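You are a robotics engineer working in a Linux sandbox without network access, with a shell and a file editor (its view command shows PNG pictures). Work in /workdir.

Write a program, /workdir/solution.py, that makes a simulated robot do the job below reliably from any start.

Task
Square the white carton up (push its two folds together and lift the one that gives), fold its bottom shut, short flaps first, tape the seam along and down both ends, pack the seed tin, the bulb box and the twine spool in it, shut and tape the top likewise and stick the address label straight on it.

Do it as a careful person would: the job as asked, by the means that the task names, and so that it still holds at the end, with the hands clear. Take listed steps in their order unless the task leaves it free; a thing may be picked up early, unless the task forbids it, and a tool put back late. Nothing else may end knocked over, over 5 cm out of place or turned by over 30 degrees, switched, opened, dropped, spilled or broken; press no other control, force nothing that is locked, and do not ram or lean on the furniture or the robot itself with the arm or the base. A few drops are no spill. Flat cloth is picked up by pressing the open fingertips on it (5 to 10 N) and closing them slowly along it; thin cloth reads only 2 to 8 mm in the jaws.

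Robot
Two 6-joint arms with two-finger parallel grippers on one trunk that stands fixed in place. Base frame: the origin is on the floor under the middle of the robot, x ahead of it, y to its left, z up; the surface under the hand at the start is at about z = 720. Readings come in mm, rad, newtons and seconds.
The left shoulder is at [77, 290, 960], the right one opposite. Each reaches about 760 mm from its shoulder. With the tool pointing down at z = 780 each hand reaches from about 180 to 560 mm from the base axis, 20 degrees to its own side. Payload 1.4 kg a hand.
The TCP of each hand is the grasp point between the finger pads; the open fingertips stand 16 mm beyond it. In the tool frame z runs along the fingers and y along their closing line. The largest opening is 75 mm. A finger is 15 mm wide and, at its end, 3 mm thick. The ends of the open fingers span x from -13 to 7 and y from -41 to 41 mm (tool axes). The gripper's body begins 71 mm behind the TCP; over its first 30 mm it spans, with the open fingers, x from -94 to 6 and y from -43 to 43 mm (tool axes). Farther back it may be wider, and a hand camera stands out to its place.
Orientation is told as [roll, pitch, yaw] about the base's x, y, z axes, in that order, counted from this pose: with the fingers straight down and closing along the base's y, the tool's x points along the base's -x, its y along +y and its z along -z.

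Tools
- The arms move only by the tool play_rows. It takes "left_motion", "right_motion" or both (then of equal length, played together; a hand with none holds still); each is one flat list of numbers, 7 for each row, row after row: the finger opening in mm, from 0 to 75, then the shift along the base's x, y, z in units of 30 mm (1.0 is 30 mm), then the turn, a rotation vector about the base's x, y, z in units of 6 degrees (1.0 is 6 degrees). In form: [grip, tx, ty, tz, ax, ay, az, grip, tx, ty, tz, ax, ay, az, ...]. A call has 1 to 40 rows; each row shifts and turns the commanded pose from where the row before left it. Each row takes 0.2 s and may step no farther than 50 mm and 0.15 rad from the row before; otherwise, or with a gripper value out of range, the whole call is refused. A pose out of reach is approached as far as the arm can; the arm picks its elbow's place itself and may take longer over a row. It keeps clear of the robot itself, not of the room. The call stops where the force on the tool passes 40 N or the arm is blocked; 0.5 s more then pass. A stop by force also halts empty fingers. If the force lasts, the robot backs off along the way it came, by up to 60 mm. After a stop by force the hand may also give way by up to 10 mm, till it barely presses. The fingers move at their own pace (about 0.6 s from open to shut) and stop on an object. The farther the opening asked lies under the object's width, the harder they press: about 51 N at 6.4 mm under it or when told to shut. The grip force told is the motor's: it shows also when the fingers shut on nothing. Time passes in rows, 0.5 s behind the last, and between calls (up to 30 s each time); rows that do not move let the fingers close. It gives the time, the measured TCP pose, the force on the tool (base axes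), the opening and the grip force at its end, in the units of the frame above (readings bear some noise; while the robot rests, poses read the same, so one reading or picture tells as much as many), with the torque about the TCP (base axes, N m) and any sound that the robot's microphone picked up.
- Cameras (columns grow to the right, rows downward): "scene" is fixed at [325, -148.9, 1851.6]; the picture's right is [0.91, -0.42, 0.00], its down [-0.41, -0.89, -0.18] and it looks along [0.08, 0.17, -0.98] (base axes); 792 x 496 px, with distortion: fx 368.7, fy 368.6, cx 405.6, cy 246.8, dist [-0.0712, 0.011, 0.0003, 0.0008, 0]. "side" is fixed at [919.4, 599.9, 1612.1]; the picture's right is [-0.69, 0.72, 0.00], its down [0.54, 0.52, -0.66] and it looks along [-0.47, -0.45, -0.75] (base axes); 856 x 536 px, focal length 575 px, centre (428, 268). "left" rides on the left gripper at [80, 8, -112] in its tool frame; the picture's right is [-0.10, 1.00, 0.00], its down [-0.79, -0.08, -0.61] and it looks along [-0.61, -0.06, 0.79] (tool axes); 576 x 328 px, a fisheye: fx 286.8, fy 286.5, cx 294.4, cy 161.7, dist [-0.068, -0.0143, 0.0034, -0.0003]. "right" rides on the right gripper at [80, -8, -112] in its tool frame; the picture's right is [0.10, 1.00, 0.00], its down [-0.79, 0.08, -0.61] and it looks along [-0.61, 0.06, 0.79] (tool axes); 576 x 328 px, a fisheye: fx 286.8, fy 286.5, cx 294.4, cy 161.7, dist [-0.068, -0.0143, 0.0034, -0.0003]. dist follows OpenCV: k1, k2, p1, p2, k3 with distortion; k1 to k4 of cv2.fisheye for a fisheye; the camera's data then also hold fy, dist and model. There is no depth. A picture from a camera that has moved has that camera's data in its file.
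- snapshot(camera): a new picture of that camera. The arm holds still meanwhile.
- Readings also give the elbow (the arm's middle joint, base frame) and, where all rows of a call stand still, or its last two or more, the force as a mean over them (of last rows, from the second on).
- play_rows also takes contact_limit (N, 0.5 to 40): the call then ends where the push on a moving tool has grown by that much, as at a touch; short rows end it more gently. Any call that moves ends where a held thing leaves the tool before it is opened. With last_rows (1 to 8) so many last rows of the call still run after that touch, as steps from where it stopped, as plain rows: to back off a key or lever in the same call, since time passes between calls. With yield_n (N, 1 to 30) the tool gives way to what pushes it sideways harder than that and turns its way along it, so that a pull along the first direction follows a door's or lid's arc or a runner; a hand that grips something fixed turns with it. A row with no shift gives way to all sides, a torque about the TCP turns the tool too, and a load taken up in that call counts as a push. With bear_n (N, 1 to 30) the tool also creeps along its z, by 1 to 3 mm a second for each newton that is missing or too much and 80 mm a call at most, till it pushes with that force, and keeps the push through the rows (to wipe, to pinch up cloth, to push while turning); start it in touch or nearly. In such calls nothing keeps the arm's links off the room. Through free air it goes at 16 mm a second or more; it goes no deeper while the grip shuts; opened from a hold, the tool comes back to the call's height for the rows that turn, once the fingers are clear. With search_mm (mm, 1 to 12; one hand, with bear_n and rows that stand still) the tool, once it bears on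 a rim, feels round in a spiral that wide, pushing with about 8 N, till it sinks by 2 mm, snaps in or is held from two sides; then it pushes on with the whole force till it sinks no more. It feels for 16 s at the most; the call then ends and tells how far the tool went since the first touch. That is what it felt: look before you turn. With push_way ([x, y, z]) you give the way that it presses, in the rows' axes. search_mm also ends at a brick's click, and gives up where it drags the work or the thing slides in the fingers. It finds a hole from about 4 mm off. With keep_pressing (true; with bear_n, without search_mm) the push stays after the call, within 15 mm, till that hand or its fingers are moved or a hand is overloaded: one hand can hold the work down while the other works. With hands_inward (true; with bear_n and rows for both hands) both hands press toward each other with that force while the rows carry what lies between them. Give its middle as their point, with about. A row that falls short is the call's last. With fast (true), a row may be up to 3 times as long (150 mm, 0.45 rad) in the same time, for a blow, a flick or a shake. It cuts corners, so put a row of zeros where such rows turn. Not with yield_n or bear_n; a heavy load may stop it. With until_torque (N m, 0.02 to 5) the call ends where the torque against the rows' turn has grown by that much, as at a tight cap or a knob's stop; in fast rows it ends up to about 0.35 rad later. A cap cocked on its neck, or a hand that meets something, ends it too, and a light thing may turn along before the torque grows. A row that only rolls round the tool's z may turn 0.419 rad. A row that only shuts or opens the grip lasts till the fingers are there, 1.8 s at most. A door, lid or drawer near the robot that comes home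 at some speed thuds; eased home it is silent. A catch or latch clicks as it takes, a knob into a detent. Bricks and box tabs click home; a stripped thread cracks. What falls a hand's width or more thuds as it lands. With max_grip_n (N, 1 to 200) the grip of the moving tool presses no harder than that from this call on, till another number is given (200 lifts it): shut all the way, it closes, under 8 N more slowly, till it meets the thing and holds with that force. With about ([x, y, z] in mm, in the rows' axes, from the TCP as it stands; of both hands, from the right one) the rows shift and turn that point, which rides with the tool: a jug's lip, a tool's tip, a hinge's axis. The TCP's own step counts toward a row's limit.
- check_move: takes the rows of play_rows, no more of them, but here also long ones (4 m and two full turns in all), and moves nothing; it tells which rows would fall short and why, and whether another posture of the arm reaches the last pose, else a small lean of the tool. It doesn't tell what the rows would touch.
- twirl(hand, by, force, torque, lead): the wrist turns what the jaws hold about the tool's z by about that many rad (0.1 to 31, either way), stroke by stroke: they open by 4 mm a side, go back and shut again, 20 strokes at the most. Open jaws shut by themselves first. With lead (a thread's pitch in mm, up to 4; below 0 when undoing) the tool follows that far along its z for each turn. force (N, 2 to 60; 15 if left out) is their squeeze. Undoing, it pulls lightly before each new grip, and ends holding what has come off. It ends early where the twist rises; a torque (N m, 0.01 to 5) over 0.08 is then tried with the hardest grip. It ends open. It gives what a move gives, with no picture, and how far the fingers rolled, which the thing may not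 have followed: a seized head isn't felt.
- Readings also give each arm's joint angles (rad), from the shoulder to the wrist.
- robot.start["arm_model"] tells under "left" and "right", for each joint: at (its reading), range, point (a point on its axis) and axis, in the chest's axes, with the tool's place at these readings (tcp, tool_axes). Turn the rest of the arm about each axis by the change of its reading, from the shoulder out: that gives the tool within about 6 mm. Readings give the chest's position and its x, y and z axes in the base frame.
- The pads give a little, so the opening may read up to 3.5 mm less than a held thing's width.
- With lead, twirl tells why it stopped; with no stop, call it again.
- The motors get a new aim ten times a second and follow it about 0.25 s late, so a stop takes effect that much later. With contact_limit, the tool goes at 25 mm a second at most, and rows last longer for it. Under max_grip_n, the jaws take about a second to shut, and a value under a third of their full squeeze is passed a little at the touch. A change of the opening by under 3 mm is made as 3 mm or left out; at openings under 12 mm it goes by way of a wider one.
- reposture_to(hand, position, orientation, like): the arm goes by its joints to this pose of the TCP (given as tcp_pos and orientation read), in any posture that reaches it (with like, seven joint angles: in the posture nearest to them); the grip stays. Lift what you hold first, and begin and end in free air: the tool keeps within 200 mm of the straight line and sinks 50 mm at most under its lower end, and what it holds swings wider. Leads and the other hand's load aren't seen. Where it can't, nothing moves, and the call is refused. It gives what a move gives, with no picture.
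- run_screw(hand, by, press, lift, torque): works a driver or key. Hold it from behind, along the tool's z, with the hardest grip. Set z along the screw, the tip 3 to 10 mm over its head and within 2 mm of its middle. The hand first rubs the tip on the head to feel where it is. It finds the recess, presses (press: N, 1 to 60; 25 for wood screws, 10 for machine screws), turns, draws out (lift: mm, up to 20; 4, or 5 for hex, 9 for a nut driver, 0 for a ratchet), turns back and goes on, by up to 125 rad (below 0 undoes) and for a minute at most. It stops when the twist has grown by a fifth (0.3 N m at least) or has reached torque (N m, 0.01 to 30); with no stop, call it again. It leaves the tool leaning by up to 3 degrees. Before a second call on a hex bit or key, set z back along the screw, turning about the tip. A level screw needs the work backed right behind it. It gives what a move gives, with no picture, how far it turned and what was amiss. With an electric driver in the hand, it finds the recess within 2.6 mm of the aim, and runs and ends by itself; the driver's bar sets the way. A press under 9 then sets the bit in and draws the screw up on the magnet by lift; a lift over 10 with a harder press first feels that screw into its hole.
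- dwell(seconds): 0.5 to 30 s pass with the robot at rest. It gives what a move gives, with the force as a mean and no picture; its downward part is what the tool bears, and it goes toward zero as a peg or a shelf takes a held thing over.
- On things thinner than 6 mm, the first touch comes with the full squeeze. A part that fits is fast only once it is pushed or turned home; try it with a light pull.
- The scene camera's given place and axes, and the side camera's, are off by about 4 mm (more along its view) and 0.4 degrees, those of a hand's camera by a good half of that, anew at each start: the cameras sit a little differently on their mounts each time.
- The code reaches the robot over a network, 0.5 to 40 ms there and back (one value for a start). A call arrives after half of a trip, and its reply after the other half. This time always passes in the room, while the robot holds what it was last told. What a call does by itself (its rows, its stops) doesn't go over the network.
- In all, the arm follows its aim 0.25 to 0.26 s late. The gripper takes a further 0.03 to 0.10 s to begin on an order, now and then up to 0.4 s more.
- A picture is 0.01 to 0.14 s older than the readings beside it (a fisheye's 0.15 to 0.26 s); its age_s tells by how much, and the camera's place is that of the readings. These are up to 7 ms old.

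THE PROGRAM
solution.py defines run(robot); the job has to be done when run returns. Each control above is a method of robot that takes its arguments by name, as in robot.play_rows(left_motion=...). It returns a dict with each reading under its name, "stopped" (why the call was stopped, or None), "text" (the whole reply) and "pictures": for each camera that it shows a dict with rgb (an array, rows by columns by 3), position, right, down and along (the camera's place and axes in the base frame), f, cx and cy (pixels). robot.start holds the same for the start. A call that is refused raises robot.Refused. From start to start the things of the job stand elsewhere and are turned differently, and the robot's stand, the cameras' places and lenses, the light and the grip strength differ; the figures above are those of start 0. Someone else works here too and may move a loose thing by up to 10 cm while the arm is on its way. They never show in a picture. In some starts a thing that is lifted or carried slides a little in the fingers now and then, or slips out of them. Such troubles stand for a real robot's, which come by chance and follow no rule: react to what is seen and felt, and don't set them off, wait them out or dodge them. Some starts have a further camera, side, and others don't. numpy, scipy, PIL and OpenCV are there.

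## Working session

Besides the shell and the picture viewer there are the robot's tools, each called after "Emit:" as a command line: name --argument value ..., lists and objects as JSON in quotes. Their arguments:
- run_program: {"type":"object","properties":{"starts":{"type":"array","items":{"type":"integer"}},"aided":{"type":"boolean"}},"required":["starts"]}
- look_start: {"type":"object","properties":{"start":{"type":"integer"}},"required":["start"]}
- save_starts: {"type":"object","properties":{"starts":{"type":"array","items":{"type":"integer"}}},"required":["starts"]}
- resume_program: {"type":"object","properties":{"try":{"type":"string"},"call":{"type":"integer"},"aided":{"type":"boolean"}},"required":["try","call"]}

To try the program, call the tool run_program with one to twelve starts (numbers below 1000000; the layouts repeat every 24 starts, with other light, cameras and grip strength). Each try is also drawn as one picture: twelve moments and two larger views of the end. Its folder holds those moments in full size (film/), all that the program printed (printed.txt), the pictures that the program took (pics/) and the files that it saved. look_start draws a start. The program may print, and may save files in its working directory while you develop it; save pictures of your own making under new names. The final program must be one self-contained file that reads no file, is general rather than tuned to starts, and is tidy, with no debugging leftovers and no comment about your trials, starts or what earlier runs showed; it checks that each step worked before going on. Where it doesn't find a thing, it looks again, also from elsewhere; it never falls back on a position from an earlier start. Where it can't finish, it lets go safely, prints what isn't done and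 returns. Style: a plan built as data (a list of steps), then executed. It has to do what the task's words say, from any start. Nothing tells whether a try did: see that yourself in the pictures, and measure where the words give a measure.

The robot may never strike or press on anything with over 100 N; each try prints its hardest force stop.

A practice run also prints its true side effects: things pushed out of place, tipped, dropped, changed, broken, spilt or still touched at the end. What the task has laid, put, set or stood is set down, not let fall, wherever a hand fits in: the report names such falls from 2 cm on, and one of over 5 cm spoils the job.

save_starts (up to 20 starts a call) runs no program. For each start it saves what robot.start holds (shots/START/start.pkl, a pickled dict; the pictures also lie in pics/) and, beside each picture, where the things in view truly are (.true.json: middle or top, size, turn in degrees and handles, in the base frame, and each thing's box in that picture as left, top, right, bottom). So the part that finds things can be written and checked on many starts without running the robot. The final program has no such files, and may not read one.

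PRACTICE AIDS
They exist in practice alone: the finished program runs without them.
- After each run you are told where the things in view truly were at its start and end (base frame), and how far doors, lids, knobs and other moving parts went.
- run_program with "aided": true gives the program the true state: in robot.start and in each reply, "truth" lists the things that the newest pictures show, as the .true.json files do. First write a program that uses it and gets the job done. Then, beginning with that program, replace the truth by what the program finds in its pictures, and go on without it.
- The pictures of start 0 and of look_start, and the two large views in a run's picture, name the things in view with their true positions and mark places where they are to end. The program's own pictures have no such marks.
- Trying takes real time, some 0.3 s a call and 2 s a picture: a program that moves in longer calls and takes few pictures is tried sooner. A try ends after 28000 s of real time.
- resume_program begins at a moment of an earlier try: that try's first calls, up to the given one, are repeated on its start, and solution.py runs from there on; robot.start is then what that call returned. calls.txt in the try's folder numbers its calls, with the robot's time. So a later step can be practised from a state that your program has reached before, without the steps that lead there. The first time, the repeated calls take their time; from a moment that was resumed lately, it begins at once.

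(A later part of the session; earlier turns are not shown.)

```bash
cd /workdir && cat dev/src/50_job* && sed -n 1,380p dev/src/55_steps.py
```

```text
# ---------------------------------------------------------------- knowing the table

# Views of the flat carton for calibration: inward heading, tilt, roll, the camera's distance.
VIEWS = ((95, 40, -5, 400), (65, 30, 35, 350), (5, 55, 125, 390), (-20, 55, 175, 300),
         (-20, 30, 15, 360), (65, 10, -65, 370), (90, 50, -165, 400), (60, 55, -120, 380))
FIXED = [block(np.eye(4), (230, 2000), (-1500, 1500), (0, TABLE)), block(np.eye(4), (-200, 153), (-360, 360), (0, 960))]


class Bench(Rig):
    """The rig, and what is known about the things on the table."""

    def __init__(self, robot):
        super().__init__(robot)
        self.flat = self.carton = None
        self.outcomes = []      # the ways in which the carton may have come to lie since it was last seen
        self.things, self.board = {}, []

    def around(self, *without):
        """The board and the things on the table as blocks."""
        return self.board + [part for name, pose in self.things.items() if name not in without
                             for part in solids(name, pose)]

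    def obstacles(self, *without):
        """All that an arm can run into, without the named things and the numbered panels of the carton."""
        panels = self.carton.panels() if self.carton else []
        return FIXED + self.around(*without) + [panel for i, panel in enumerate(panels) if i not in without]

    def go(self, orders, speed=240.0):
        self.travel({arm: to if isinstance(to, Order) else Order(to) for arm, to in orders.items()}, self.obstacles(), speed)

    def park(self, *arms):
        away = [arm for arm in arms or self.arms if not arm.parked]
        if away:
            self.go({arm: PARKED for arm in away})

    def search(self, what, finder):
        """Look for something from above; if need be again, with the arms out of the way on this side or that."""
        for swing in (None, 0, -0.5, 0.5):
            if swing is not None:
                self.go({arm: PARKED + [swing, 0, 0, 0, 0, 0] for arm in self.arms})
            found = finder(self.scene())
            if found is not None:
                return found
        raise Failed(f"the {what} is not to be seen")

    def see_flat(self):
        self.flat = self.search("flat carton", find_flat)
        return self.flat

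    def see_lying(self):
        """The pose that the lying carton would have if flat, and how far it is open."""
        self.flat, self.carton = self.search("carton", lambda picture: find_lying(picture, self.flat, self.shapes()))
        return self.flat, self.carton.corner if self.carton else 0

    def see_carton(self):
        guesses = self.outcomes or [self.carton]
        self.carton = self.search("carton", lambda picture: find_carton(picture, guesses, self.shapes()))
        self.outcomes = []
        return self.carton

    def see(self, name):
        self.things[name] = self.search(name, find_label if name == LABEL else lambda picture: find_thing(picture, name))
        if name == LABEL:
            self.things[FEEDER] = self.things[LABEL] @ shift(26)
        return self.things[name]

    def shapes(self):
        return np.vstack([arm.shape(arm.joints, arm.grip) for arm in self.arms])

    def survey(self):
        for arm in self.arms:
            self.anchor(arm, PARKED)
        self.board = find_board(self.scene(), self.see_flat())
        for name in (LABEL, TIN, BULBS, SPOOL, GUN):
            self.see(name)

    def calibrate_arms(self):
        for arm in self.arms:
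            flat, views, stuck = self.see_flat(), [], np.zeros(6)
            for heading, tilt, roll, distance in VIEWS:
                poses = [arm.view(flat[:3, 3] + (x, 0, 10), -arm.side * heading, tilt, -arm.side * roll, distance)
                         for x in (0, 40, -30, 80)]
                poses = [pose for pose in poses if arm.ease([pose], 75, self.obstacles()) > 10]
                if poses:
                    self.go({arm: Order(poses[0], 75)})
                    views.append((*self.glance(arm), arm.bent))
                    stuck += np.clip(arm.aim - arm.joints, -0.01, 0.01) * arm.way
            arm.friction = arm.friction + stuck / (len(views) + 4)
            self.park(arm)
            if not calibrate(arm, views, flat):
                raise Failed(f"the {arm.name} arm could not be calibrated")
# ---------------------------------------------------------------- the steps

# Where the carton stands for folding and taping, for turning over and for packing: there both arms reach best.
FOLDING, FLIPPING, PACKING = on_table(485, 20, 44), on_table(465, 0, 90), on_table(450, -20, 108)
ELBOW_ROOM = block(np.eye(4), (300, 660), (-235, 250), (TABLE, TABLE + 60))
FLOOR = 6 - HEIGHT / 2


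def pinch(carton, index, angle, along, heading, lean, up=40.0, out=0.0):
    """The fingers astride a flap."""
    return carton.flap(index, angle) @ tool((0, along, up), heading, lean) @ shift(z=-out)


def short_pinch(carton, arm, lean, out=0.0):
    """The fingers astride the short flap on the arm's own side; drawn back, they point away from the shoulder."""
    hand = pinch(carton, 1 - arm.side, 0, 8 * arm.side, -90 * arm.side, lean, 50, out)
    tilt = out / 2.4 * hand[:2, 1] @ unit(arm.base[:2] - hand[:2, 3])
    return hand @ shift(z=FINGERTIP) @ rx(tilt) @ shift(z=-FINGERTIP)


def flap_push(carton, index, angle, up, along, rest):
    """A point on a creased flap's outer face, and the push that holds the flap at that angle."""
    flap = carton.flap(index, angle)
    moment = (250, 320)[index % 2] * np.clip((angle - rest) / 29, 0, 1)
    return carry(flap, [3, along, up]), -flap[:3, 0] * moment / up


def pin(flat, y, z):
    return flat @ tool((-65, y, z), 80, 35, -80)


def hook(flat, x, z, tilt):
    """The open hand over the flat carton, with the tip of the finger behind the fold at x and z."""
    return flat @ tool((x, -40, z), 180, tilt, -90) @ shift(y=35)


def hooked_up(flat, angle):
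    return hook(flat, 28 + 150 * cos(angle), 150 * sin(angle) - angle / 10, np.interp(angle, [0, 30, 90, 140], [17, 30, 40, 50]))


def spindle(carton, arm, up, roll, apart=0.0):
    """The shut fingertips on the end wall on the arm's own side, with the carton raised and rolled between them."""
    pivot = shift(z=up) @ carton.wall(1 - arm.side) @ shift(1.5 + apart, -4 * arm.side, -25)
    return pivot @ rx(-45 * arm.side) @ tool((0, 0, 0), 180, 71 - apart / 2, arm.side * (165 - roll))


def holding(carton):
    """The shut fingertips on the top, well beside the seam."""
    return carton.seam @ tool((-55, -60, 1), 48, 75)


def top_grasp(name, turn, tilt, lean=0.0, along=0.0):
    """The hand across the top of a thing, in the thing's frame."""
    return rz(turn) @ shift(along, 0, SIZES[name][2] - 17) @ rx(lean) @ tool((0, 0, 0), 0, tilt)


def gun_grasp(along, tilt, turn):
    """The hand across the gun's handle, in the gun's frame."""
    return shift(along, HANDLE) @ rz(turn) @ ry(180 - tilt)


CARRYING, TAPING = gun_grasp(-206, 15, 0), gun_grasp(-186, -5, 180)
# The hand is nearly as long as the carton; its tilt and the place of its grip shift a box toward one end.
BOX_GRIPS = [(turn, tilt, 0, along) for tilt, along in ((-18, 12), (-8, 20), (0, 26), (10, 30)) for turn in (0, 180)]
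ROLLING = ((50, 0), (55, 30), (50, 60), (40, 90), (28, 135), (10, 184), (-27, 184))


def stuffing(name):
    """Balls that fill a thing's lower half."""
    if name == GUN:
        return moved(GUN_REST, GUN_SHAPE)
    x, y = np.array(SIZES[name][:2]) / (2.6 if name == SPOOL else 2) - 8
    return np.c_[cuboid((-x, x), (-y, y), [10]), np.full(9, 10)]


def between(start, end, part):
    return nudged(start, difference(start, end) * part)


class Job(Bench):
    """The steps of the job. Each looks first, may be begun anew, and raises Failed unless it has worked."""

    def __init__(self, robot):
        super().__init__(robot)
        self.gun_home = self.gun_park = self.gun_grasp = None
        self.flat_goal = self.folding = self.flipping = self.packing = None
        self.weight = 1.7

    def recover(self):
        """Back out of any touch, put back what is still held, and draw the arms in."""
        for arm in self.arms:
            if arm.taken is None or arm.width < 10:
                arm.unload()
            if not arm.parked:
                here = arm.pose
                with suppress(Failed):
                    self.move({arm: Order(here, None if arm.taken or arm.width < 0.5 else min(75, arm.width + 20)), "rows": 3})
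                    self.move({arm: shift(z=70) @ here if arm.taken else shift(z=15) @ here @ shift(z=-55)}, speed=60)
        for arm in self.arms:
            if arm.taken:
                self.set_down(arm, *arm.taken)
        self.park()

    # ---- loose things

    def close_on(self, arm, name, grasp, width, force):
        """Come down on a thing from just above it, grip it and lift it."""
        pose = self.things[name] @ grasp
        self.move({arm: pose @ shift(z=-58), "speed": 100}, {arm: pose @ shift(z=-30)}, speed=50)
        self.settle(arm, within=2)
        self.move({arm: pose}, speed=30)
        if arm.lag @ pose[:3, 2] > 9:
            raise Failed(f"a finger came down on the {name}")
        self.shut(force, arm)
        if abs(arm.width + 1 - width) > 5:
            raise Failed(f"the {name} is not in the fingers")
        arm.taken = name, self.things.pop(name), grasp
        arm.held = moved(inverse(grasp), stuffing(name))
        arm.load = (4.0, carry(inverse(grasp), [-125, 42, 29])) if name == GUN else (0.8, Z * FINGERTIP)
        self.move({arm: shift(z=65) @ pose}, speed=70)

    def pick(self, arm, name, grasps):
        """Take a small thing, after a close look at it; tell by which of the grasps."""
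        for _ in range(4):
            pose = self.things[name]
            grasp = arm.choose(grasps, lambda g: [pose @ g, shift(z=65) @ pose @ g], 75, self.obstacles(name), 7)
            self.go({arm: Order(pose @ grasp @ shift(22, 0, -105), 75)})
            seen = find_thing(self.glance(arm)[0], name)
            if seen is None:
                self.park(arm)
                self.see(name)
                continue
            turn = wrap(difference(pose, seen)[5], 180) * (name != SPOOL)
            self.things[name] = on_table(*seen[:2, 3], bearing(pose[:, 0]) + turn)
            if norm((seen - pose)[:2, 3]) < 18 and abs(turn) < 8:
                self.close_on(arm, name, grasp, SIZES[name][1], 12)
                return grasp
        raise Failed(f"the {name} could not be taken")

    def set_down(self, arm, name, pose, grasp):
        hand = pose @ grasp
        self.go({arm: shift(z=65) @ hand}, 150)
        self.move({arm: shift(z=14) @ hand}, speed=80)
        arm.unload()
        self.move({arm: shift(z=-2) @ hand}, speed=25)
        self.move({arm: Order(grip=min(75, arm.width + 28)), "rows": 4}, {arm: shift(z=65) @ hand})
        self.things[name] = pose

    def shift_thing(self, arm, name, keep_free):
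        """Move a small thing to a free place within easy reach."""
        old = self.things[name]
        grasp = self.pick(arm, name, [top_grasp(name, turn, tilt, lean) for lean, tilt, turn in product(
            (0, 8, -8, 18, -18), (0, 15, 30, 45), range(0, 360, 45 if name == SPOOL else 180))])
        places = [on_table(x, arm.side * y, yaw) for x in range(400, 500, 20) for y in range(280, 541, 20)
                  for yaw in (90, -90, 45, -135, 135, -45, 0, 180)]
        places.sort(key=lambda place: norm((place - old)[:2, 3]))
        place = arm.choose(places, lambda p: [p @ grasp], 75, self.around() + keep_free, 22)
        self.set_down(arm, name, place, grasp)
        self.park(arm)
        self.see(name)

    def make_room(self, name):
        """Move a thing that lies in the way of the work, or too far off to be taken with the hand upright."""
        pose = self.see(name)
        ease = max(self.right.ease([shift(z=z) @ pose @ top_grasp(name, *grip) for z in (0, 65)], 75,
                                   self.around(name, TIN)) for grip in BOX_GRIPS)
        if gap(moved(pose, stuffing(name)), [ELBOW_ROOM]) < 0 or ease < 6:
            feeder = block(self.things[FEEDER], (-130, 90), (-95, 95), (0, 75))
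            self.shift_thing(self.right, name, [ELBOW_ROOM, self.flat_block(self.flat), feeder])

    @staticmethod
    def flat_block(flat, swing=0):
        return block(flat, (-182 - swing, 182), (-128, 128), (0, 60))

    # ---- the tape gun

    def take_gun(self, grasp):
        pose, grasp = self.see(GUN), GUN_REST @ grasp
        self.go({self.left: Order(pose @ grasp @ shift(z=-85), 60)})
        self.close_on(self.left, GUN, grasp, 22, 200)

    def clear_of_feeder(self, place, height, hands):
        """The place, swung round the robot until the carton and the right hand have room beside the feeder."""
        feeder = self.around(GUN, SPOOL, TIN, BULBS)

        def room(pose):
            corners = np.c_[carry(pose, cuboid((-LENGTH / 2, LENGTH / 2), (-WIDTH / 2, WIDTH / 2), [70])), np.full(9, 20)]
            return min(12, gap(corners, feeder), self.right.ease(hands(Carton(pose @ shift(z=height))), 0, feeder))
        return max((shift(60) @ rz(angle) @ shift(-60) @ place for angle in range(0, 19, 2)), key=room)

    def choose_places(self):
        """Where to work on the carton, and where to lay the gun so that the hand can take it either way round."""
        right = self.right
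        self.flat_goal = right.choose([on_table(530, y, -90 - (y - 20) / 4) for y in range(30, 141, 10)],
                                      lambda flat: [hook(flat, 192, 0, 17), hooked_up(flat, 139)], 70, self.around(GUN, SPOOL))
        self.folding = self.clear_of_feeder(FOLDING, HEIGHT / 2, lambda carton: [holding(carton)])
        self.packing = self.clear_of_feeder(PACKING, HEIGHT / 2, lambda carton: [short_pinch(carton, right, 20)])
        self.flipping = self.clear_of_feeder(FLIPPING, HEIGHT / 2 + FLAP,
                                             lambda carton: [spindle(carton, right, *stage) for stage in ROLLING])
        keep_free = [self.flat_block(self.flat), self.flat_block(self.flat_goal, 55),
                     block(self.flipping, (0, 255), (-100, 80), (0, 60))]
        places = [on_table(x, y, yaw) @ shift(195, -HANDLE) for y in range(420, 581, 20)
                  for x in range(380, 541, 20) for yaw in (-60, -45, -75, -30)]
        places = [p for p in places if carry(p, [-125, 42, 0])[1] < 540
                  and self.left.ease([p @ shift(z=z) @ g for z in (29, 94) for g in (CARRYING, TAPING)], 60, FIXED) > 8]
        for without in ((GUN,), (GUN, SPOOL)):
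            rooms = [gap(moved(p, stuffing(GUN)), keep_free + self.around(*without)) for p in places]
            self.gun_park = places[np.argmax(np.minimum(rooms, 45))]
            if max(rooms) > 25:
                break
        if SPOOL in without:
            self.shift_thing(self.left, SPOOL, keep_free + [block(self.gun_park, (-310, 20), (-25, 120), (0, 60))])

    def park_gun(self):
        self.gun_home = self.things[GUN] if self.gun_home is None else self.gun_home
        self.take_gun(CARRYING)
        self.set_down(self.left, GUN, self.gun_park, GUN_REST @ CARRYING)
        self.park()

    def return_gun(self):
        self.take_gun(CARRYING)
        blocks = self.around() + (self.carton.panels() if self.carton else [])
        home = self.left.choose([shift(y=y) @ self.gun_home for y in (0, 15, 30)],
                                lambda p: [p @ GUN_REST @ CARRYING], 50, blocks, 10)
        self.set_down(self.left, GUN, home, GUN_REST @ CARRYING)
        self.park()
        off = difference(*(pose @ shift(-141, 50) for pose in (self.gun_home, self.see(GUN))))
        if norm(off[:2]) > 42 or abs(off[5]) > 20:
            raise Failed("the tape gun is not back in its place")

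    # ---- opening the carton

    def slide(self, start, end, spots, height, inward, tilt, force):
        """Slide what lies at one pose to another, with the shut fingertips pressed on two spots of it."""
        def hands(part, up=0.0, press=0.0, drag=0.0):
            here, ahead = between(start, end, part), between(start, end, part + 0.01)
            return {arm: Order(tool(carry(here, spot) + (height + up) * Z, -arm.side * inward, tilt), 0,
                               press * (drag * unit(carry(ahead, spot) - carry(here, spot)) - Z))
                    for arm, spot in zip(self.arms, spots)}
        self.go(hands(0, 70))
        self.move(hands(0, 15), {**hands(0, -2), "speed": 25}, {**hands(0, 0, force), "rows": 3})
        beyond = 1 + 6 / norm(carry(end, spots) - carry(start, spots), axis=1).max()
        self.move(*(hands(part, 0, force, 0.35) for part in np.linspace(0.01, beyond, 5)), speed=40)
        self.move(hands(1), hands(1, 60))
        self.park()

    def place_flat(self):
        rim = np.c_[FLAT_POINTS[~FLAT_LINES], np.zeros((~FLAT_LINES).sum())]
        for stroke in range(7):
            flat = self.see_flat()
            off = difference(flat, self.flat_goal)
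            if norm(off[:2]) < 12 + 2 * stroke and abs(off[5]) < 4 + stroke / 2:
                return
            turn = np.clip(off[5], -55, 55)

            def room(*poses):
                return min(gap(moved(between(a, b, part), rim), self.around())
                           for a, b in zip(poses, poses[1:]) for part in np.linspace(0.1, 1, 10))
            yaw, goal = bearing(flat[:, 0]), self.flat_goal[:2, 3]
            ends = [on_table(x, y, yaw + part * turn) for part in (1, 0.3) for x, y in
                    [goal, *product((500, 470, 440), goal[1] + np.array([0, 30, -30, 60]))]]
            end = max(ends, key=lambda pose: min(12, room(flat, pose, self.flat_goal)))
            spots = [carry(rz(-yaw - difference(flat, end)[5] / 2), [0, 95 * arm.side, 0]) for arm in self.arms]
            self.slide(flat, end, spots, 8, 28, 25, 4 + stroke / 2)
        raise Failed("the flat carton would not slide to its place")

    def pin_down(self, flat):
        """Slip the left fingertips onto the narrow rim by which the lower layer sticks out, and press it down."""
        left = self.left
        table = self.touch(left, pin(flat, -140, 0), 10)
        self.move({left: pin(flat, -140, 0)})
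        hover = table + 8
        for _ in range(5):
            self.move({left: pin(flat, -160, hover + 6)}, {left: pin(flat, -154, hover)}, {left: pin(flat, -131, hover)}, speed=30)
            self.settle(left)
            self.move({left: pin(flat, -118, hover)}, speed=12)
            too_low = left.tip[2] < TABLE + table + 4.3
            self.move({left: Order(pin(flat, -117, table + 3), push=-10 * Z), "rows": 4})
            if not too_low and -0.7 < left.tip[2] - TABLE - table < 5.5:
                return
            hover += 1 if left.tip[2] < TABLE + table + 5.5 else -1
            self.move({left: pin(flat, -121, hover + 8)}, speed=30)
        raise Failed("the fingers missed the rim of the lower layer")

    def square_up(self):
        """Hold the lower layer down, push the fold that gives toward the other and lift it to well past square."""
        left, right = self.arms
        flat, start = self.see_lying()
        if start > 68:
            return
        inward = -flat[:3, 0]
        right.point = np.array([0, -35, FINGERTIP])

        def behind(back, up):
            return shift(*-back * inward + up * Z) @ hooked_up(flat, start)

        def lifted(angle, force):
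            return {right: Order(hooked_up(flat, angle), push=force * inward), "speed": np.clip(angle, 25, 70)}
        self.go({left: Order(pin(flat, -145, 60), 0), right: Order(behind(14, 80), 70)})
        self.pin_down(flat)
        self.move({right: behind(14, 8)}, {right: Order(behind(12, 1), push=-2 * Z), "rows": 4}, speed=70)
        self.move({left: Order(pin(flat, -117, 4), push=-18 * Z - 2 * inward),
                   right: Order(behind(-2, 1), push=6 * inward - Z), "rows": 6})
        self.move(*(lifted(angle, force) for angle, force in zip((7, 18, 32, 50, 72, 95, 117, 139), (5, 5, 4, 3, 2, 2, 2, 2))
                    if angle > start))
        self.move(*(lifted(angle, 0) for angle in (123, 107, 91, 75)))
        self.move({right: shift(z=70) @ hooked_up(flat, 72)}, {left: pin(flat, -135, 15), "speed": 60}, {left: pin(flat, -160, 70)})
        right.unload()
        self.carton = lying_carton(flat, 79)
        self.park()
        if self.see_lying()[1] < 68:
            raise Failed("the carton did not open")

    def grip_short_flaps(self, carton, leans):
        self.go({arm: Order(short_pinch(carton, arm, leans[arm], 48), 40) for arm in self.arms})
        self.move({arm: short_pinch(carton, arm, leans[arm]) for arm in self.arms}, speed=60)
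        self.shut(25, *self.arms)
        self.check_flaps(*self.arms)
        for arm in self.arms:
            arm.load = (self.weight / 2, Z * 100)

    @staticmethod
    def check_flaps(*arms):
        if any(not 0.8 < arm.width < 9 for arm in arms):
            raise Failed("a flap is not in the fingers")

    def bring(self, poses, leans, speed=55.0):
        self.move(*({arm: short_pinch(Carton(pose), arm, leans[arm]) for arm in self.arms} for pose in poses), speed=speed)
        self.carton = self.carton._replace(pose=poses[-1])

    def release_short_flaps(self, pose, leans):
        for arm in self.arms:
            arm.unload()
        self.bring([pose], leans, 30)
        self.move({**{arm: Order(grip=50) for arm in self.arms}, "rows": 3},
                  {arm: short_pinch(Carton(pose), arm, leans[arm], 48) for arm in self.arms})
        self.park()

    def stand_up(self):
        """Tip the lying carton onto its top flaps, by its short bottom flaps."""
        lying = self.see_carton()
        if lying.pose[2, 2] > 0.5:
            return
        foot = lying.wall(LEFT)[:3, 3]
        start, end = on_table(*foot[:2], bearing(lying.pose[:, 0])), on_table(465, 10, 90)

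        def tipped(angle, up=6):
            return between(start, end, angle / 90) @ shift(z=76 * cos(angle) + 127 * sin(angle) + up) @ rx(angle - 90)
        leans = dict.fromkeys(self.arms, -30)
        self.grip_short_flaps(lying, leans)
        self.outcomes = [lying, Carton(tipped(90, -1), 87)]
        self.bring([tipped(angle) for angle in (0, 15, 30, 48)] + [tipped(48, 0)], leans)
        for arm in self.arms:
            leans[arm] = 20
            self.move({arm: Order(grip=25), "rows": 3}, {arm: short_pinch(Carton(tipped(48, 0)), arm, 20)}, speed=100)
            self.shut(25, arm)
        self.bring([tipped(angle) for angle in (60, 75, 90)], leans)
        self.release_short_flaps(tipped(90, -1), leans)
        if self.see_carton().pose[2, 2] < 0.5:
            raise Failed("the carton fell back on its side")

    def turn(self, place):
        """Take the standing carton to a place by its short flaps."""
        for _ in range(5):
            carton = self.see_carton()
            goal = shift(z=carton.pose[2, 3] - TABLE) @ place
            off = difference(carton.pose, goal)
            if norm(off[:2]) < 16 and abs(off[5]) < 4:
                return
            for part in (1, 0.6, 0.35):
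                way = [shift(z=6) @ between(carton.pose, goal, part * step) for step in np.linspace(0, 1, 6)]

                def path(arm, lean):
                    return [short_pinch(Carton(pose), arm, lean, out) for pose in way for out in (0, 48)]
                leans = {arm: arm.choose((20, 32, 8, 44, -5, 55, -18, -30), lambda lean: path(arm, lean), 40, FIXED + self.around())
                         for arm in self.arms}
                if min(arm.ease(path(arm, leans[arm]), 40, FIXED) for arm in self.arms) > 5:
                    break
            self.grip_short_flaps(carton, leans)
            self.outcomes = [carton, carton._replace(pose=shift(z=-6) @ way[-1])]
```

```bash
cd /workdir && sed -n 380,760p dev/src/55_steps.py
```

```text
            self.outcomes = [carton, carton._replace(pose=shift(z=-6) @ way[-1])]
            self.bring(way, leans)
            self.release_short_flaps(shift(z=-6) @ way[-1], leans)
        raise Failed("the carton would not come to its place")

    # ---- folding

    def roll_flap(self, arm, index, grips, peak, rest, out, midway=()):
        """Crease a flap by turning it between the finger pads, which loads the carton with no push."""
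        carton, start = self.carton, self.carton.flaps[index]

        def hand(grip, angle, out=0.0):
            return pinch(carton, index, angle, *grip, out)
        grip = arm.choose(grips, lambda g: [hand(g, start, out), hand(g, start), hand(g, peak / 2), hand(g, peak),
                                            hand(g, rest, out)], 24, FIXED + self.around(), 9)
        self.go({arm: Order(hand(grip, start, out), 40)})
        self.move({arm: hand(grip, start)}, speed=60)
        self.shut(40, arm)
        self.check_flaps(arm)
        legs = [{arm: Order(hand(grip, angle), push=-2 * Z), "speed": 65} for angle in np.linspace(start, peak, 7)[1:]]
        self.move(*legs[:4])
        if norm(arm.lag) > 17:
            self.move(*legs[2::-1], {arm: hand(grip, start)}, {arm: Order(grip=40), "rows": 3}, {arm: hand(grip, start, out)})
            raise Failed("a flap jams")
        self.move(*midway, *legs[4:])
        self.move({arm: hand(grip, (peak + rest) / 2)}, {arm: hand(grip, rest)}, {arm: Order(grip=22), "rows": 3},
                  {arm: hand(grip, rest, out)}, speed=85)
        self.carton = carton.folded({index: rest})

    def crease_short_flaps(self):
        self.turn(self.folding)
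        for index, along, heading, leans in ((FAR, -10, -90, (35, 45, 25)), (NEAR, 0, 90, (25, 35, 15))):
            if self.carton.flaps[index] < 12:
                self.roll_flap(self.left, index, [(along, heading, lean, 40) for lean in leans], 47, 22, 55)
        self.park()
        if min(self.see_carton().flaps[:4:2]) < 10:
            raise Failed("a short flap took no crease")

    def press_flaps(self, fingers, peak, rest):
        """Press two facing flaps down together, so that their pushes on the carton cancel and they spring back less.

        For each arm, fingers has its flap, the place along it, the hand's heading and roll, and its least tilt.
        """
        carton, flaps = self.see_carton(), [finger[0] for finger in fingers]
        start = min(carton.flaps[index] for index in flaps)
        if start > rest - 8:
            return

        def hands(angle, up=0.0, share=1.0):
            orders = {}
            for arm, (index, along, turn, roll, least), more in zip(self.arms, fingers, extra):
                point, push = flap_push(carton, index, angle, np.interp(angle, (55, 85), (60, 51)), along, carton.flaps[index])
                hand = tool(point + up * Z, bearing(carton.pose[:, 0]) + turn, np.clip(105 - angle, least, 53), roll)
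                orders[arm] = Order(hand, 0, share * (push + more * unit(push)))
            return orders
        extra = np.zeros(2)
        self.go(hands(start - 14, 45))
        self.move(hands(start - 14), {**hands(start + 2), "speed": 40})
        for angle in np.arange(peak, start + 6, -12)[::-1]:
            for _ in range(3):
                self.move(hands(angle), speed=40)
                behind = np.array([-arm.lag @ carton.flap(index, angle)[:3, 0] for arm, index in zip(self.arms, flaps)])
                extra = np.clip(extra + 0.12 * behind, -1, 3)
                if behind.max() < 6:
                    break
        self.move(*(hands(angle, share=0) for angle in (rest + 25, rest + 5, rest - 15)), hands(rest - 15, 50, 0))
        self.carton = carton.folded(dict.fromkeys(flaps, rest))
        self.park()
        if min(np.take(self.see_carton().flaps, flaps)) < rest - 12:
            raise Failed("the flaps spring up too far")

    def press_short_flaps(self):
        self.press_flaps([(FAR, 0, 250, 15, 30), (NEAR, 0, 0, 0, 28)], 108, 55)

    def fold_right_flap(self, *midway):
        self.roll_flap(self.right, RIGHT, [(-70, 90, lean, 42) for lean in (70, 62, 54, 46)], 80, 38, 70, midway)

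    def tuck_short_flaps(self):
        """Hold both short flaps down with the open left hand, and lay the right long flap over them."""
        left, right = self.arms
        carton = self.see_carton()
        heading, (far_rest, _, near_rest) = bearing(carton.pose[:, 0]), carton.flaps[:3]
        if min(far_rest, near_rest) > 68 and carton.flaps[RIGHT] > 17:
            return

        def near(angle, up=0.0):
            point, push = flap_push(carton, NEAR, angle, 45, -5, near_rest)
            return Order(tool(point + up * Z, heading + 5, 55), 0, 0.8 * push)

        def far(angle, reach=56, up=0.0):
            point, push = flap_push(carton, FAR, angle, reach, 5, far_rest)
            return Order(tool(point + up * Z, heading - 90, 32) @ shift(y=-39), 75, 0.8 * push)
        left.point = np.array([0, 39, FINGERTIP])
        self.go({left: far(far_rest - 10, up=35), right: near(near_rest - 10, 35)})
        self.move({right: near(near_rest - 10)}, {right: near(75)}, {right: near(97)}, speed=50)
        self.move({left: far(far_rest - 8)}, {left: far(68, 61)}, {left: far(79, 66)}, speed=40)
        self.settle(left, within=3)
        self.move({left: far(93, 67)}, speed=25)
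        left.unload()
        self.move({right: near(70).to}, {right: shift(*-110 * carton.pose[:3, 0]) @ near(70, 30).to})
        self.glimpse({FAR: 86, NEAR: 86})
        if min(self.carton.flaps[:4:2]) < 70:
            raise Failed("a short flap slipped past the fingers")
        self.carton = carton.folded({FAR: 88, NEAR: 88})
        self.fold_right_flap({left: left.goal @ shift(z=-60)}, {left: shift(z=50) @ left.goal @ shift(z=-60)})
        self.park()
        flaps = self.see_carton().flaps
        if min(flaps[FAR], flaps[NEAR]) < 65 or flaps[RIGHT] < 18:
            raise Failed("the short flaps did not stay down")

    def fold_long_flaps(self):
        """Crease the left long flap, then press both flat from either side, so that they stay as a low roof."""
        if self.see_carton().flaps[RIGHT] < 30:
            self.fold_right_flap()
            self.park()
        if self.see_carton().flaps[LEFT] < 22:
            self.roll_flap(self.right, LEFT, [(72, -90, lean, 48) for lean in (70, 62, 54, 46)], 70, 36, 90)
            self.park()
        if self.see_carton().flaps[LEFT] < 22:
            raise Failed("the left long flap took no crease")
        self.press_flaps([(LEFT, -20, -90, 0, 50), (RIGHT, 5, 0, 0, 53)], 93, 46)

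    # ---- taping

    def roller(self, along, up, pitch, push=(0, 0), speed=40.0):
        """A leg that takes the gun's roller to a place in the plane of the seam, its handle ahead and raised."""
        seam = self.carton.seam
        gun = seam @ shift(along, 3, up - 11) @ ry(-pitch) @ rz(180) @ rx(90)
        return {self.left: Order(gun @ self.gun_grasp, push=push[0] * seam[:3, 0] + push[1] * Z), "rows": 2, "speed": speed}

    def run_out(self):
        """Roll the tape on to the far end and down it, and cut it off. The roller goes round the edge out of touch."""
        at, down, back = self.roller, (0, -5.5), (-5, 0)
        self.move(at(57, 12, 45, down), at(101, 12, 25, down))
        self.move(at(101, 14, 25), at(123, 14, 20))
        self.move(at(123, -6, 20))
        self.move(at(117, -6, 20, back, 20))
        self.move(at(117, -55, 20, back))
        self.heard = ""
        self.move(*(at(117, -52, pitch, (-4, 0)) for pitch in (35, 48, 60)))
        self.move(at(157, -45, 60), at(157, 80, 55, speed=100))

    def first_strip(self):
        """Squeeze the roof flat between the right hand's fingers, and tape its far half down."""
        seam, at = self.carton.seam, self.roller

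        def astride(angle, force, up=0.0):
            hand = seam @ tool((-80, 0, 60 * cos(angle) + 2 + up), 0, 55)
            return {self.right: Order(hand, min(75, 154 - 120 * sin(angle)), -force * Z)}
        self.go(astride(30, 0, 50))
        self.move(astride(30, 0, 15))
        self.move(*map(astride, range(40, 91, 10), (1, 3, 6, 9, 12, 15)), speed=30)
        if self.right.tip[2] > seam[2, 3] + 12:
            raise Failed("the long flaps do not shut")
        self.glimpse({LEFT: 90, RIGHT: 90})
        self.go({self.left: at(17, 60, 45)[self.left]}, 150)
        self.move(at(17, 22, 45), at(17, 12, 45, (0, -5.5), 15))
        self.run_out()
        self.move({self.right: shift(z=45) @ self.right.goal})

    def whole_strip(self):
        """Hold the carton down beside the seam, and tape from the near end over the seam to the far end."""
        at, on, down = self.roller, (5, 0), (0, -5.5)
        hold = holding(self.carton)
        self.go({self.right: Order(shift(z=35) @ hold, 0)})
        self.touch(self.right, hold, 19)
        self.glimpse({})
        self.go({self.left: at(-137, 70, 70)[self.left]}, 150)
        self.move(at(-132, -45, 75, speed=100), at(-117, -45, 75, on, 15))
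        self.move(at(-117, 0, 75, on))
        self.move(at(-121, 0, 75), at(-121, 18, 70))
        self.move(at(-83, 18, 50))
        self.move(at(-83, 12, 50, down))
        self.move(at(-47, 12, 45, down))
        self.run_out()
        self.move({self.right: shift(z=50) @ hold})

    def taped(self, picture, points):
        """The share of some points that a picture shows under tape."""
        return read_at(tape_mask(picture), picture.project(points), 0).mean()

    def seam_taped(self, start):
        return self.taped(self.scene(), grid(self.carton.seam, np.arange(start, 100, 3), (-8, 0, 8))) > 0.95

    def ends_taped(self):
        """Look at both end walls with the hand cameras."""
        walls = dict(zip(self.arms, map(self.carton.wall, (FAR, NEAR))))
        views = {arm: [arm.view(carry(wall, [0, 0, 25]), bearing(-wall[:, 0]) + arm.side * aside, tilt, 0, distance)
                       for aside in (30, 45, 58, 70) for tilt in (25, 35, 15) for distance in (260, 310)]
                 for arm, wall in walls.items()}
        self.go({arm: Order(arm.choose(views[arm], lambda view: [view], 75, self.obstacles(), 20), 75) for arm in self.arms})
        shares = [self.taped(picture, carry(wall, [(2, y, HEIGHT / 2 - down) for y in (-6, 0, 6) for down in range(8, 36, 2)]))
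                  for picture, wall in zip(self.glance(*self.arms), walls.values())]
        self.park()
        return min(shares) > 0.9

    def tape(self):
        self.take_gun(TAPING)
        self.gun_grasp = TAPING
        self.left.point = inverse(self.gun_grasp)[:3, 3]
        if self.see_carton().flaps[LEFT] != SHUT:
            self.first_strip()
        self.whole_strip()
        self.left.point = Z * FINGERTIP
        self.set_down(self.left, GUN, self.gun_park, GUN_REST @ self.gun_grasp)
        self.park()
        self.see_carton()
        if not (self.seam_taped(-98) and self.ends_taped()):
            print("the tape has gaps")

    def glimpse(self, flaps):
        guess = self.carton.folded(flaps)
        self.carton = find_carton(self.scene(), [guess], self.shapes()) or guess

    # ---- turning over and packing

    def line_up(self):
        """Slide the carton round on its top flaps until its ends face the two arms."""
        for _ in range(4):
            seam = self.see_carton().seam
            goal = shift(z=seam[2, 3] - TABLE) @ self.flipping
            off = difference(seam, goal)
            if norm(off[:2]) < 20 and abs(off[5]) < 6:
                return
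            self.slide(seam, goal, [(85, 40, 0), (-85, -40, 0)], 1, 40, 32, 4)
            self.carton = self.carton._replace(pose=shift(z=-HEIGHT / 2) @ goal)
        raise Failed("the carton would not slide round")

    def turn_over(self):
        """Lift the carton between two fingertips on its ends, and roll it upright with them."""
        carton = self.see_carton()

        def hands(up, roll, force=0.0, apart=0.0):
            return {arm: Order(spindle(carton, arm, up, roll, apart), 0, -force * carton.wall(1 - arm.side)[:3, 0])
                    for arm in self.arms}
        self.go(hands(60, 0, apart=55))
        self.move(hands(0, 0, apart=20), {**hands(0, 0), "speed": 30}, {**hands(0, 0, 7), "rows": 4})
        for arm in self.arms:
            arm.load = (self.weight / 2, arm.point)
        self.move(*(hands(up, roll, 7) for up, roll in ROLLING[:-1]), {**hands(*ROLLING[-1], 7), "speed": 40}, speed=65)
        for arm in self.arms:
            arm.unload()
        self.move({**hands(-27, 184), "rows": 3}, hands(10, 175, apart=45))
        self.carton = Carton(shift(z=2 - FLAP) @ carton.pose, 90, (0,) * 4 + (90,) * 4)
        self.park()
        self.see_carton()

    def lower_into(self, arm, name, grasp, floor, across, lean):
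        """Take a thing in through the middle of the opening and set it down at one side, with the hand leaning."""
        def hand(up, across, lean):
            return floor @ shift(0, across, up + SIZES[name][1] / 2 * abs(sin(lean))) @ rx(lean) @ grasp
        entry = arm.choose((0, 8, -8, 14, -14), lambda a: [hand(190, a, a), hand(100, 2 * a, a)], 60, FIXED, 8)
        way = [hand(195, entry, entry), hand(100, 1.5 * entry, (entry + lean) / 2), hand(42, across, lean)]
        self.go({arm: way[0]}, 170)
        self.settle(arm, within=3)
        self.move({arm: way[1]}, {arm: way[2]}, {arm: hand(10, across, lean)}, speed=60)
        arm.unload()
        self.move({arm: Order(hand(0, across, lean), push=-1.0 * Z)}, speed=25)
        self.move({arm: Order(hand(0, across, lean), arm.width + 9), "rows": 4})
        self.move({arm: way[2]}, {arm: way[1]}, {arm: way[0]}, speed=90)
        self.park(arm)

    def pack_box(self, name, across, lean):
        """Pack the tin or the bulb box lengthwise, toward the carton's left end."""
        self.turn(self.packing)
        self.see(name)
        grasps = [top_grasp(name, *grip) for grip in BOX_GRIPS]
        grasp = self.pick(self.right, name, grasps)
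        turn, tilt, _, along = next(grip for grip, g in zip(BOX_GRIPS, grasps) if g is grasp)
        floor = self.carton.pose @ rz(180) @ shift(7 + 1.85 * tilt - along, 0, FLOOR)
        self.lower_into(self.right, name, rz(-turn) @ grasp, floor, across, lean)
        self.weight += 0.8

    def pack_spool(self):
        self.turn(self.folding)
        self.see(SPOOL)
        grasp = self.pick(self.left, SPOOL, [top_grasp(SPOOL, turn, -20) for turn in range(0, 360, 15)])
        floor = self.carton.pose @ shift(-48, 0, FLOOR)
        self.lower_into(self.left, SPOOL, rz(180 - bearing(grasp[:, 0])) @ grasp, floor, -12, -8)
        self.weight += 0.8

    # ---- the label

    def stick_label(self):
        left, right = self.arms
        goal = self.see_carton().seam @ shift(0, -30, 1.5)
        label = self.see(LABEL) @ shift(z=SIZES[LABEL][2])

        def hand(frame, grip, back=0.0, up=0.0, steeper=0.0):
            pitch, heading, roll = grip
            return frame @ shift(-46, 0, up) @ ry(pitch + steeper) @ tool((0, 0, 0), heading, 90, roll) @ shift(z=-back)
        grips = list(product((20, 28, 36, 44), (0, 20, -20, 40, -40), (-90, 90)))
        grip = right.choose(grips, lambda g: [hand(label @ shift(-35), g), hand(label, g), hand(label, g, up=90),
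                                              hand(goal, g, up=70), hand(goal @ shift(-40), g, up=4)],
                            24, FIXED + self.around(LABEL, FEEDER), 10)
        self.go({right: Order(hand(label @ shift(-45), grip, up=50), 24)})
        self.move({right: hand(label @ shift(-35), grip)})
        self.settle(right, within=2)
        self.move({right: hand(label, grip)}, speed=30)
        self.shut(20, right)
        self.move({right: hand(label, grip, up=50), "speed": 30}, {right: hand(label, grip, up=110)}, speed=60)
        del self.things[LABEL]
        self.go({right: hand(goal @ shift(10), grip, up=100)}, 120)
        self.move({right: hand(goal @ shift(11), grip, up=55)}, speed=60)
        self.move({right: hand(goal @ shift(4), grip, up=25)}, {right: hand(goal, grip, up=4)}, speed=30)

        def dab(along, up, force=0.0):
            return {left: Order(goal @ tool((along, 10, up), -105, 28), 0, -force * Z), "speed": 20 if force else 100}
        self.go({left: dab(38, 60)[left]})
        self.move(dab(38, 15), dab(38, 0, 4))
        self.move(dab(38, 20), dab(-3, 15), dab(-3, 0, 7))
        self.move({right: Order(hand(goal, grip, up=7), 8), "rows": 3}, {right: hand(goal @ shift(-40), grip, up=7)}, speed=20)
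        self.move({right: hand(goal @ shift(-60), grip, up=50)})
        self.park(right)
        self.move(dab(-3, 20), dab(-40, 15), dab(-40, 0, 5))
        self.move(dab(-40, 60))
        self.park()


def closing(end):
    return [(f"crease the short {end} flaps", Job.crease_short_flaps),
            (f"fold the short {end} flaps", Job.press_short_flaps),
            (f"tuck the short {end} flaps in", Job.tuck_short_flaps),
            (f"fold the long {end} flaps", Job.fold_long_flaps),
            (f"tape the {end}", Job.tape)]


PLAN = [
    ("find the things", Job.survey),
    ("calibrate the arms", Job.calibrate_arms),
    ("make room beside the bulb box", Job.make_room, BULBS),
    ("make room beside the seed tin", Job.make_room, TIN),
    ("choose the working places", Job.choose_places),
    ("lay the tape gun ready", Job.park_gun),
    ("slide the flat carton to its place", Job.place_flat),
    ("square the carton up", Job.square_up),
    ("stand it bottom up", Job.stand_up),
    *closing("bottom"),
    ("line the carton up", Job.line_up),
    ("turn it over", Job.turn_over),
    ("pack the seed tin", Job.pack_box, TIN, 42, 18),
    ("pack the bulb box", Job.pack_box, BULBS, -24, -5),
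    ("pack the twine spool", Job.pack_spool),
    *closing("top"),
    ("stick the label on", Job.stick_label),
    ("put the tape gun back", Job.return_gun),
]


def attempt(job, what, step, *arguments, tries=4):
    """Do a step; after a failure, let go and begin it anew."""
    for left in reversed(range(tries)):
        try:
            return step(job, *arguments)
        except (Failed, job.robot.Refused) as trouble:
            print(f"Trying to {what}: {trouble}.")
            with suppress(Failed, job.robot.Refused):
                job.recover()
            if not left:
                raise Failed(trouble) from None


def run(robot):
    job = Job(robot)
    for index, step in enumerate(PLAN):
        try:
            attempt(job, *step)
        except Failed:
            print("Not done:", "; ".join(what for what, *_ in PLAN[index:]))
            return
    print("The carton is packed, taped and labelled.")
```

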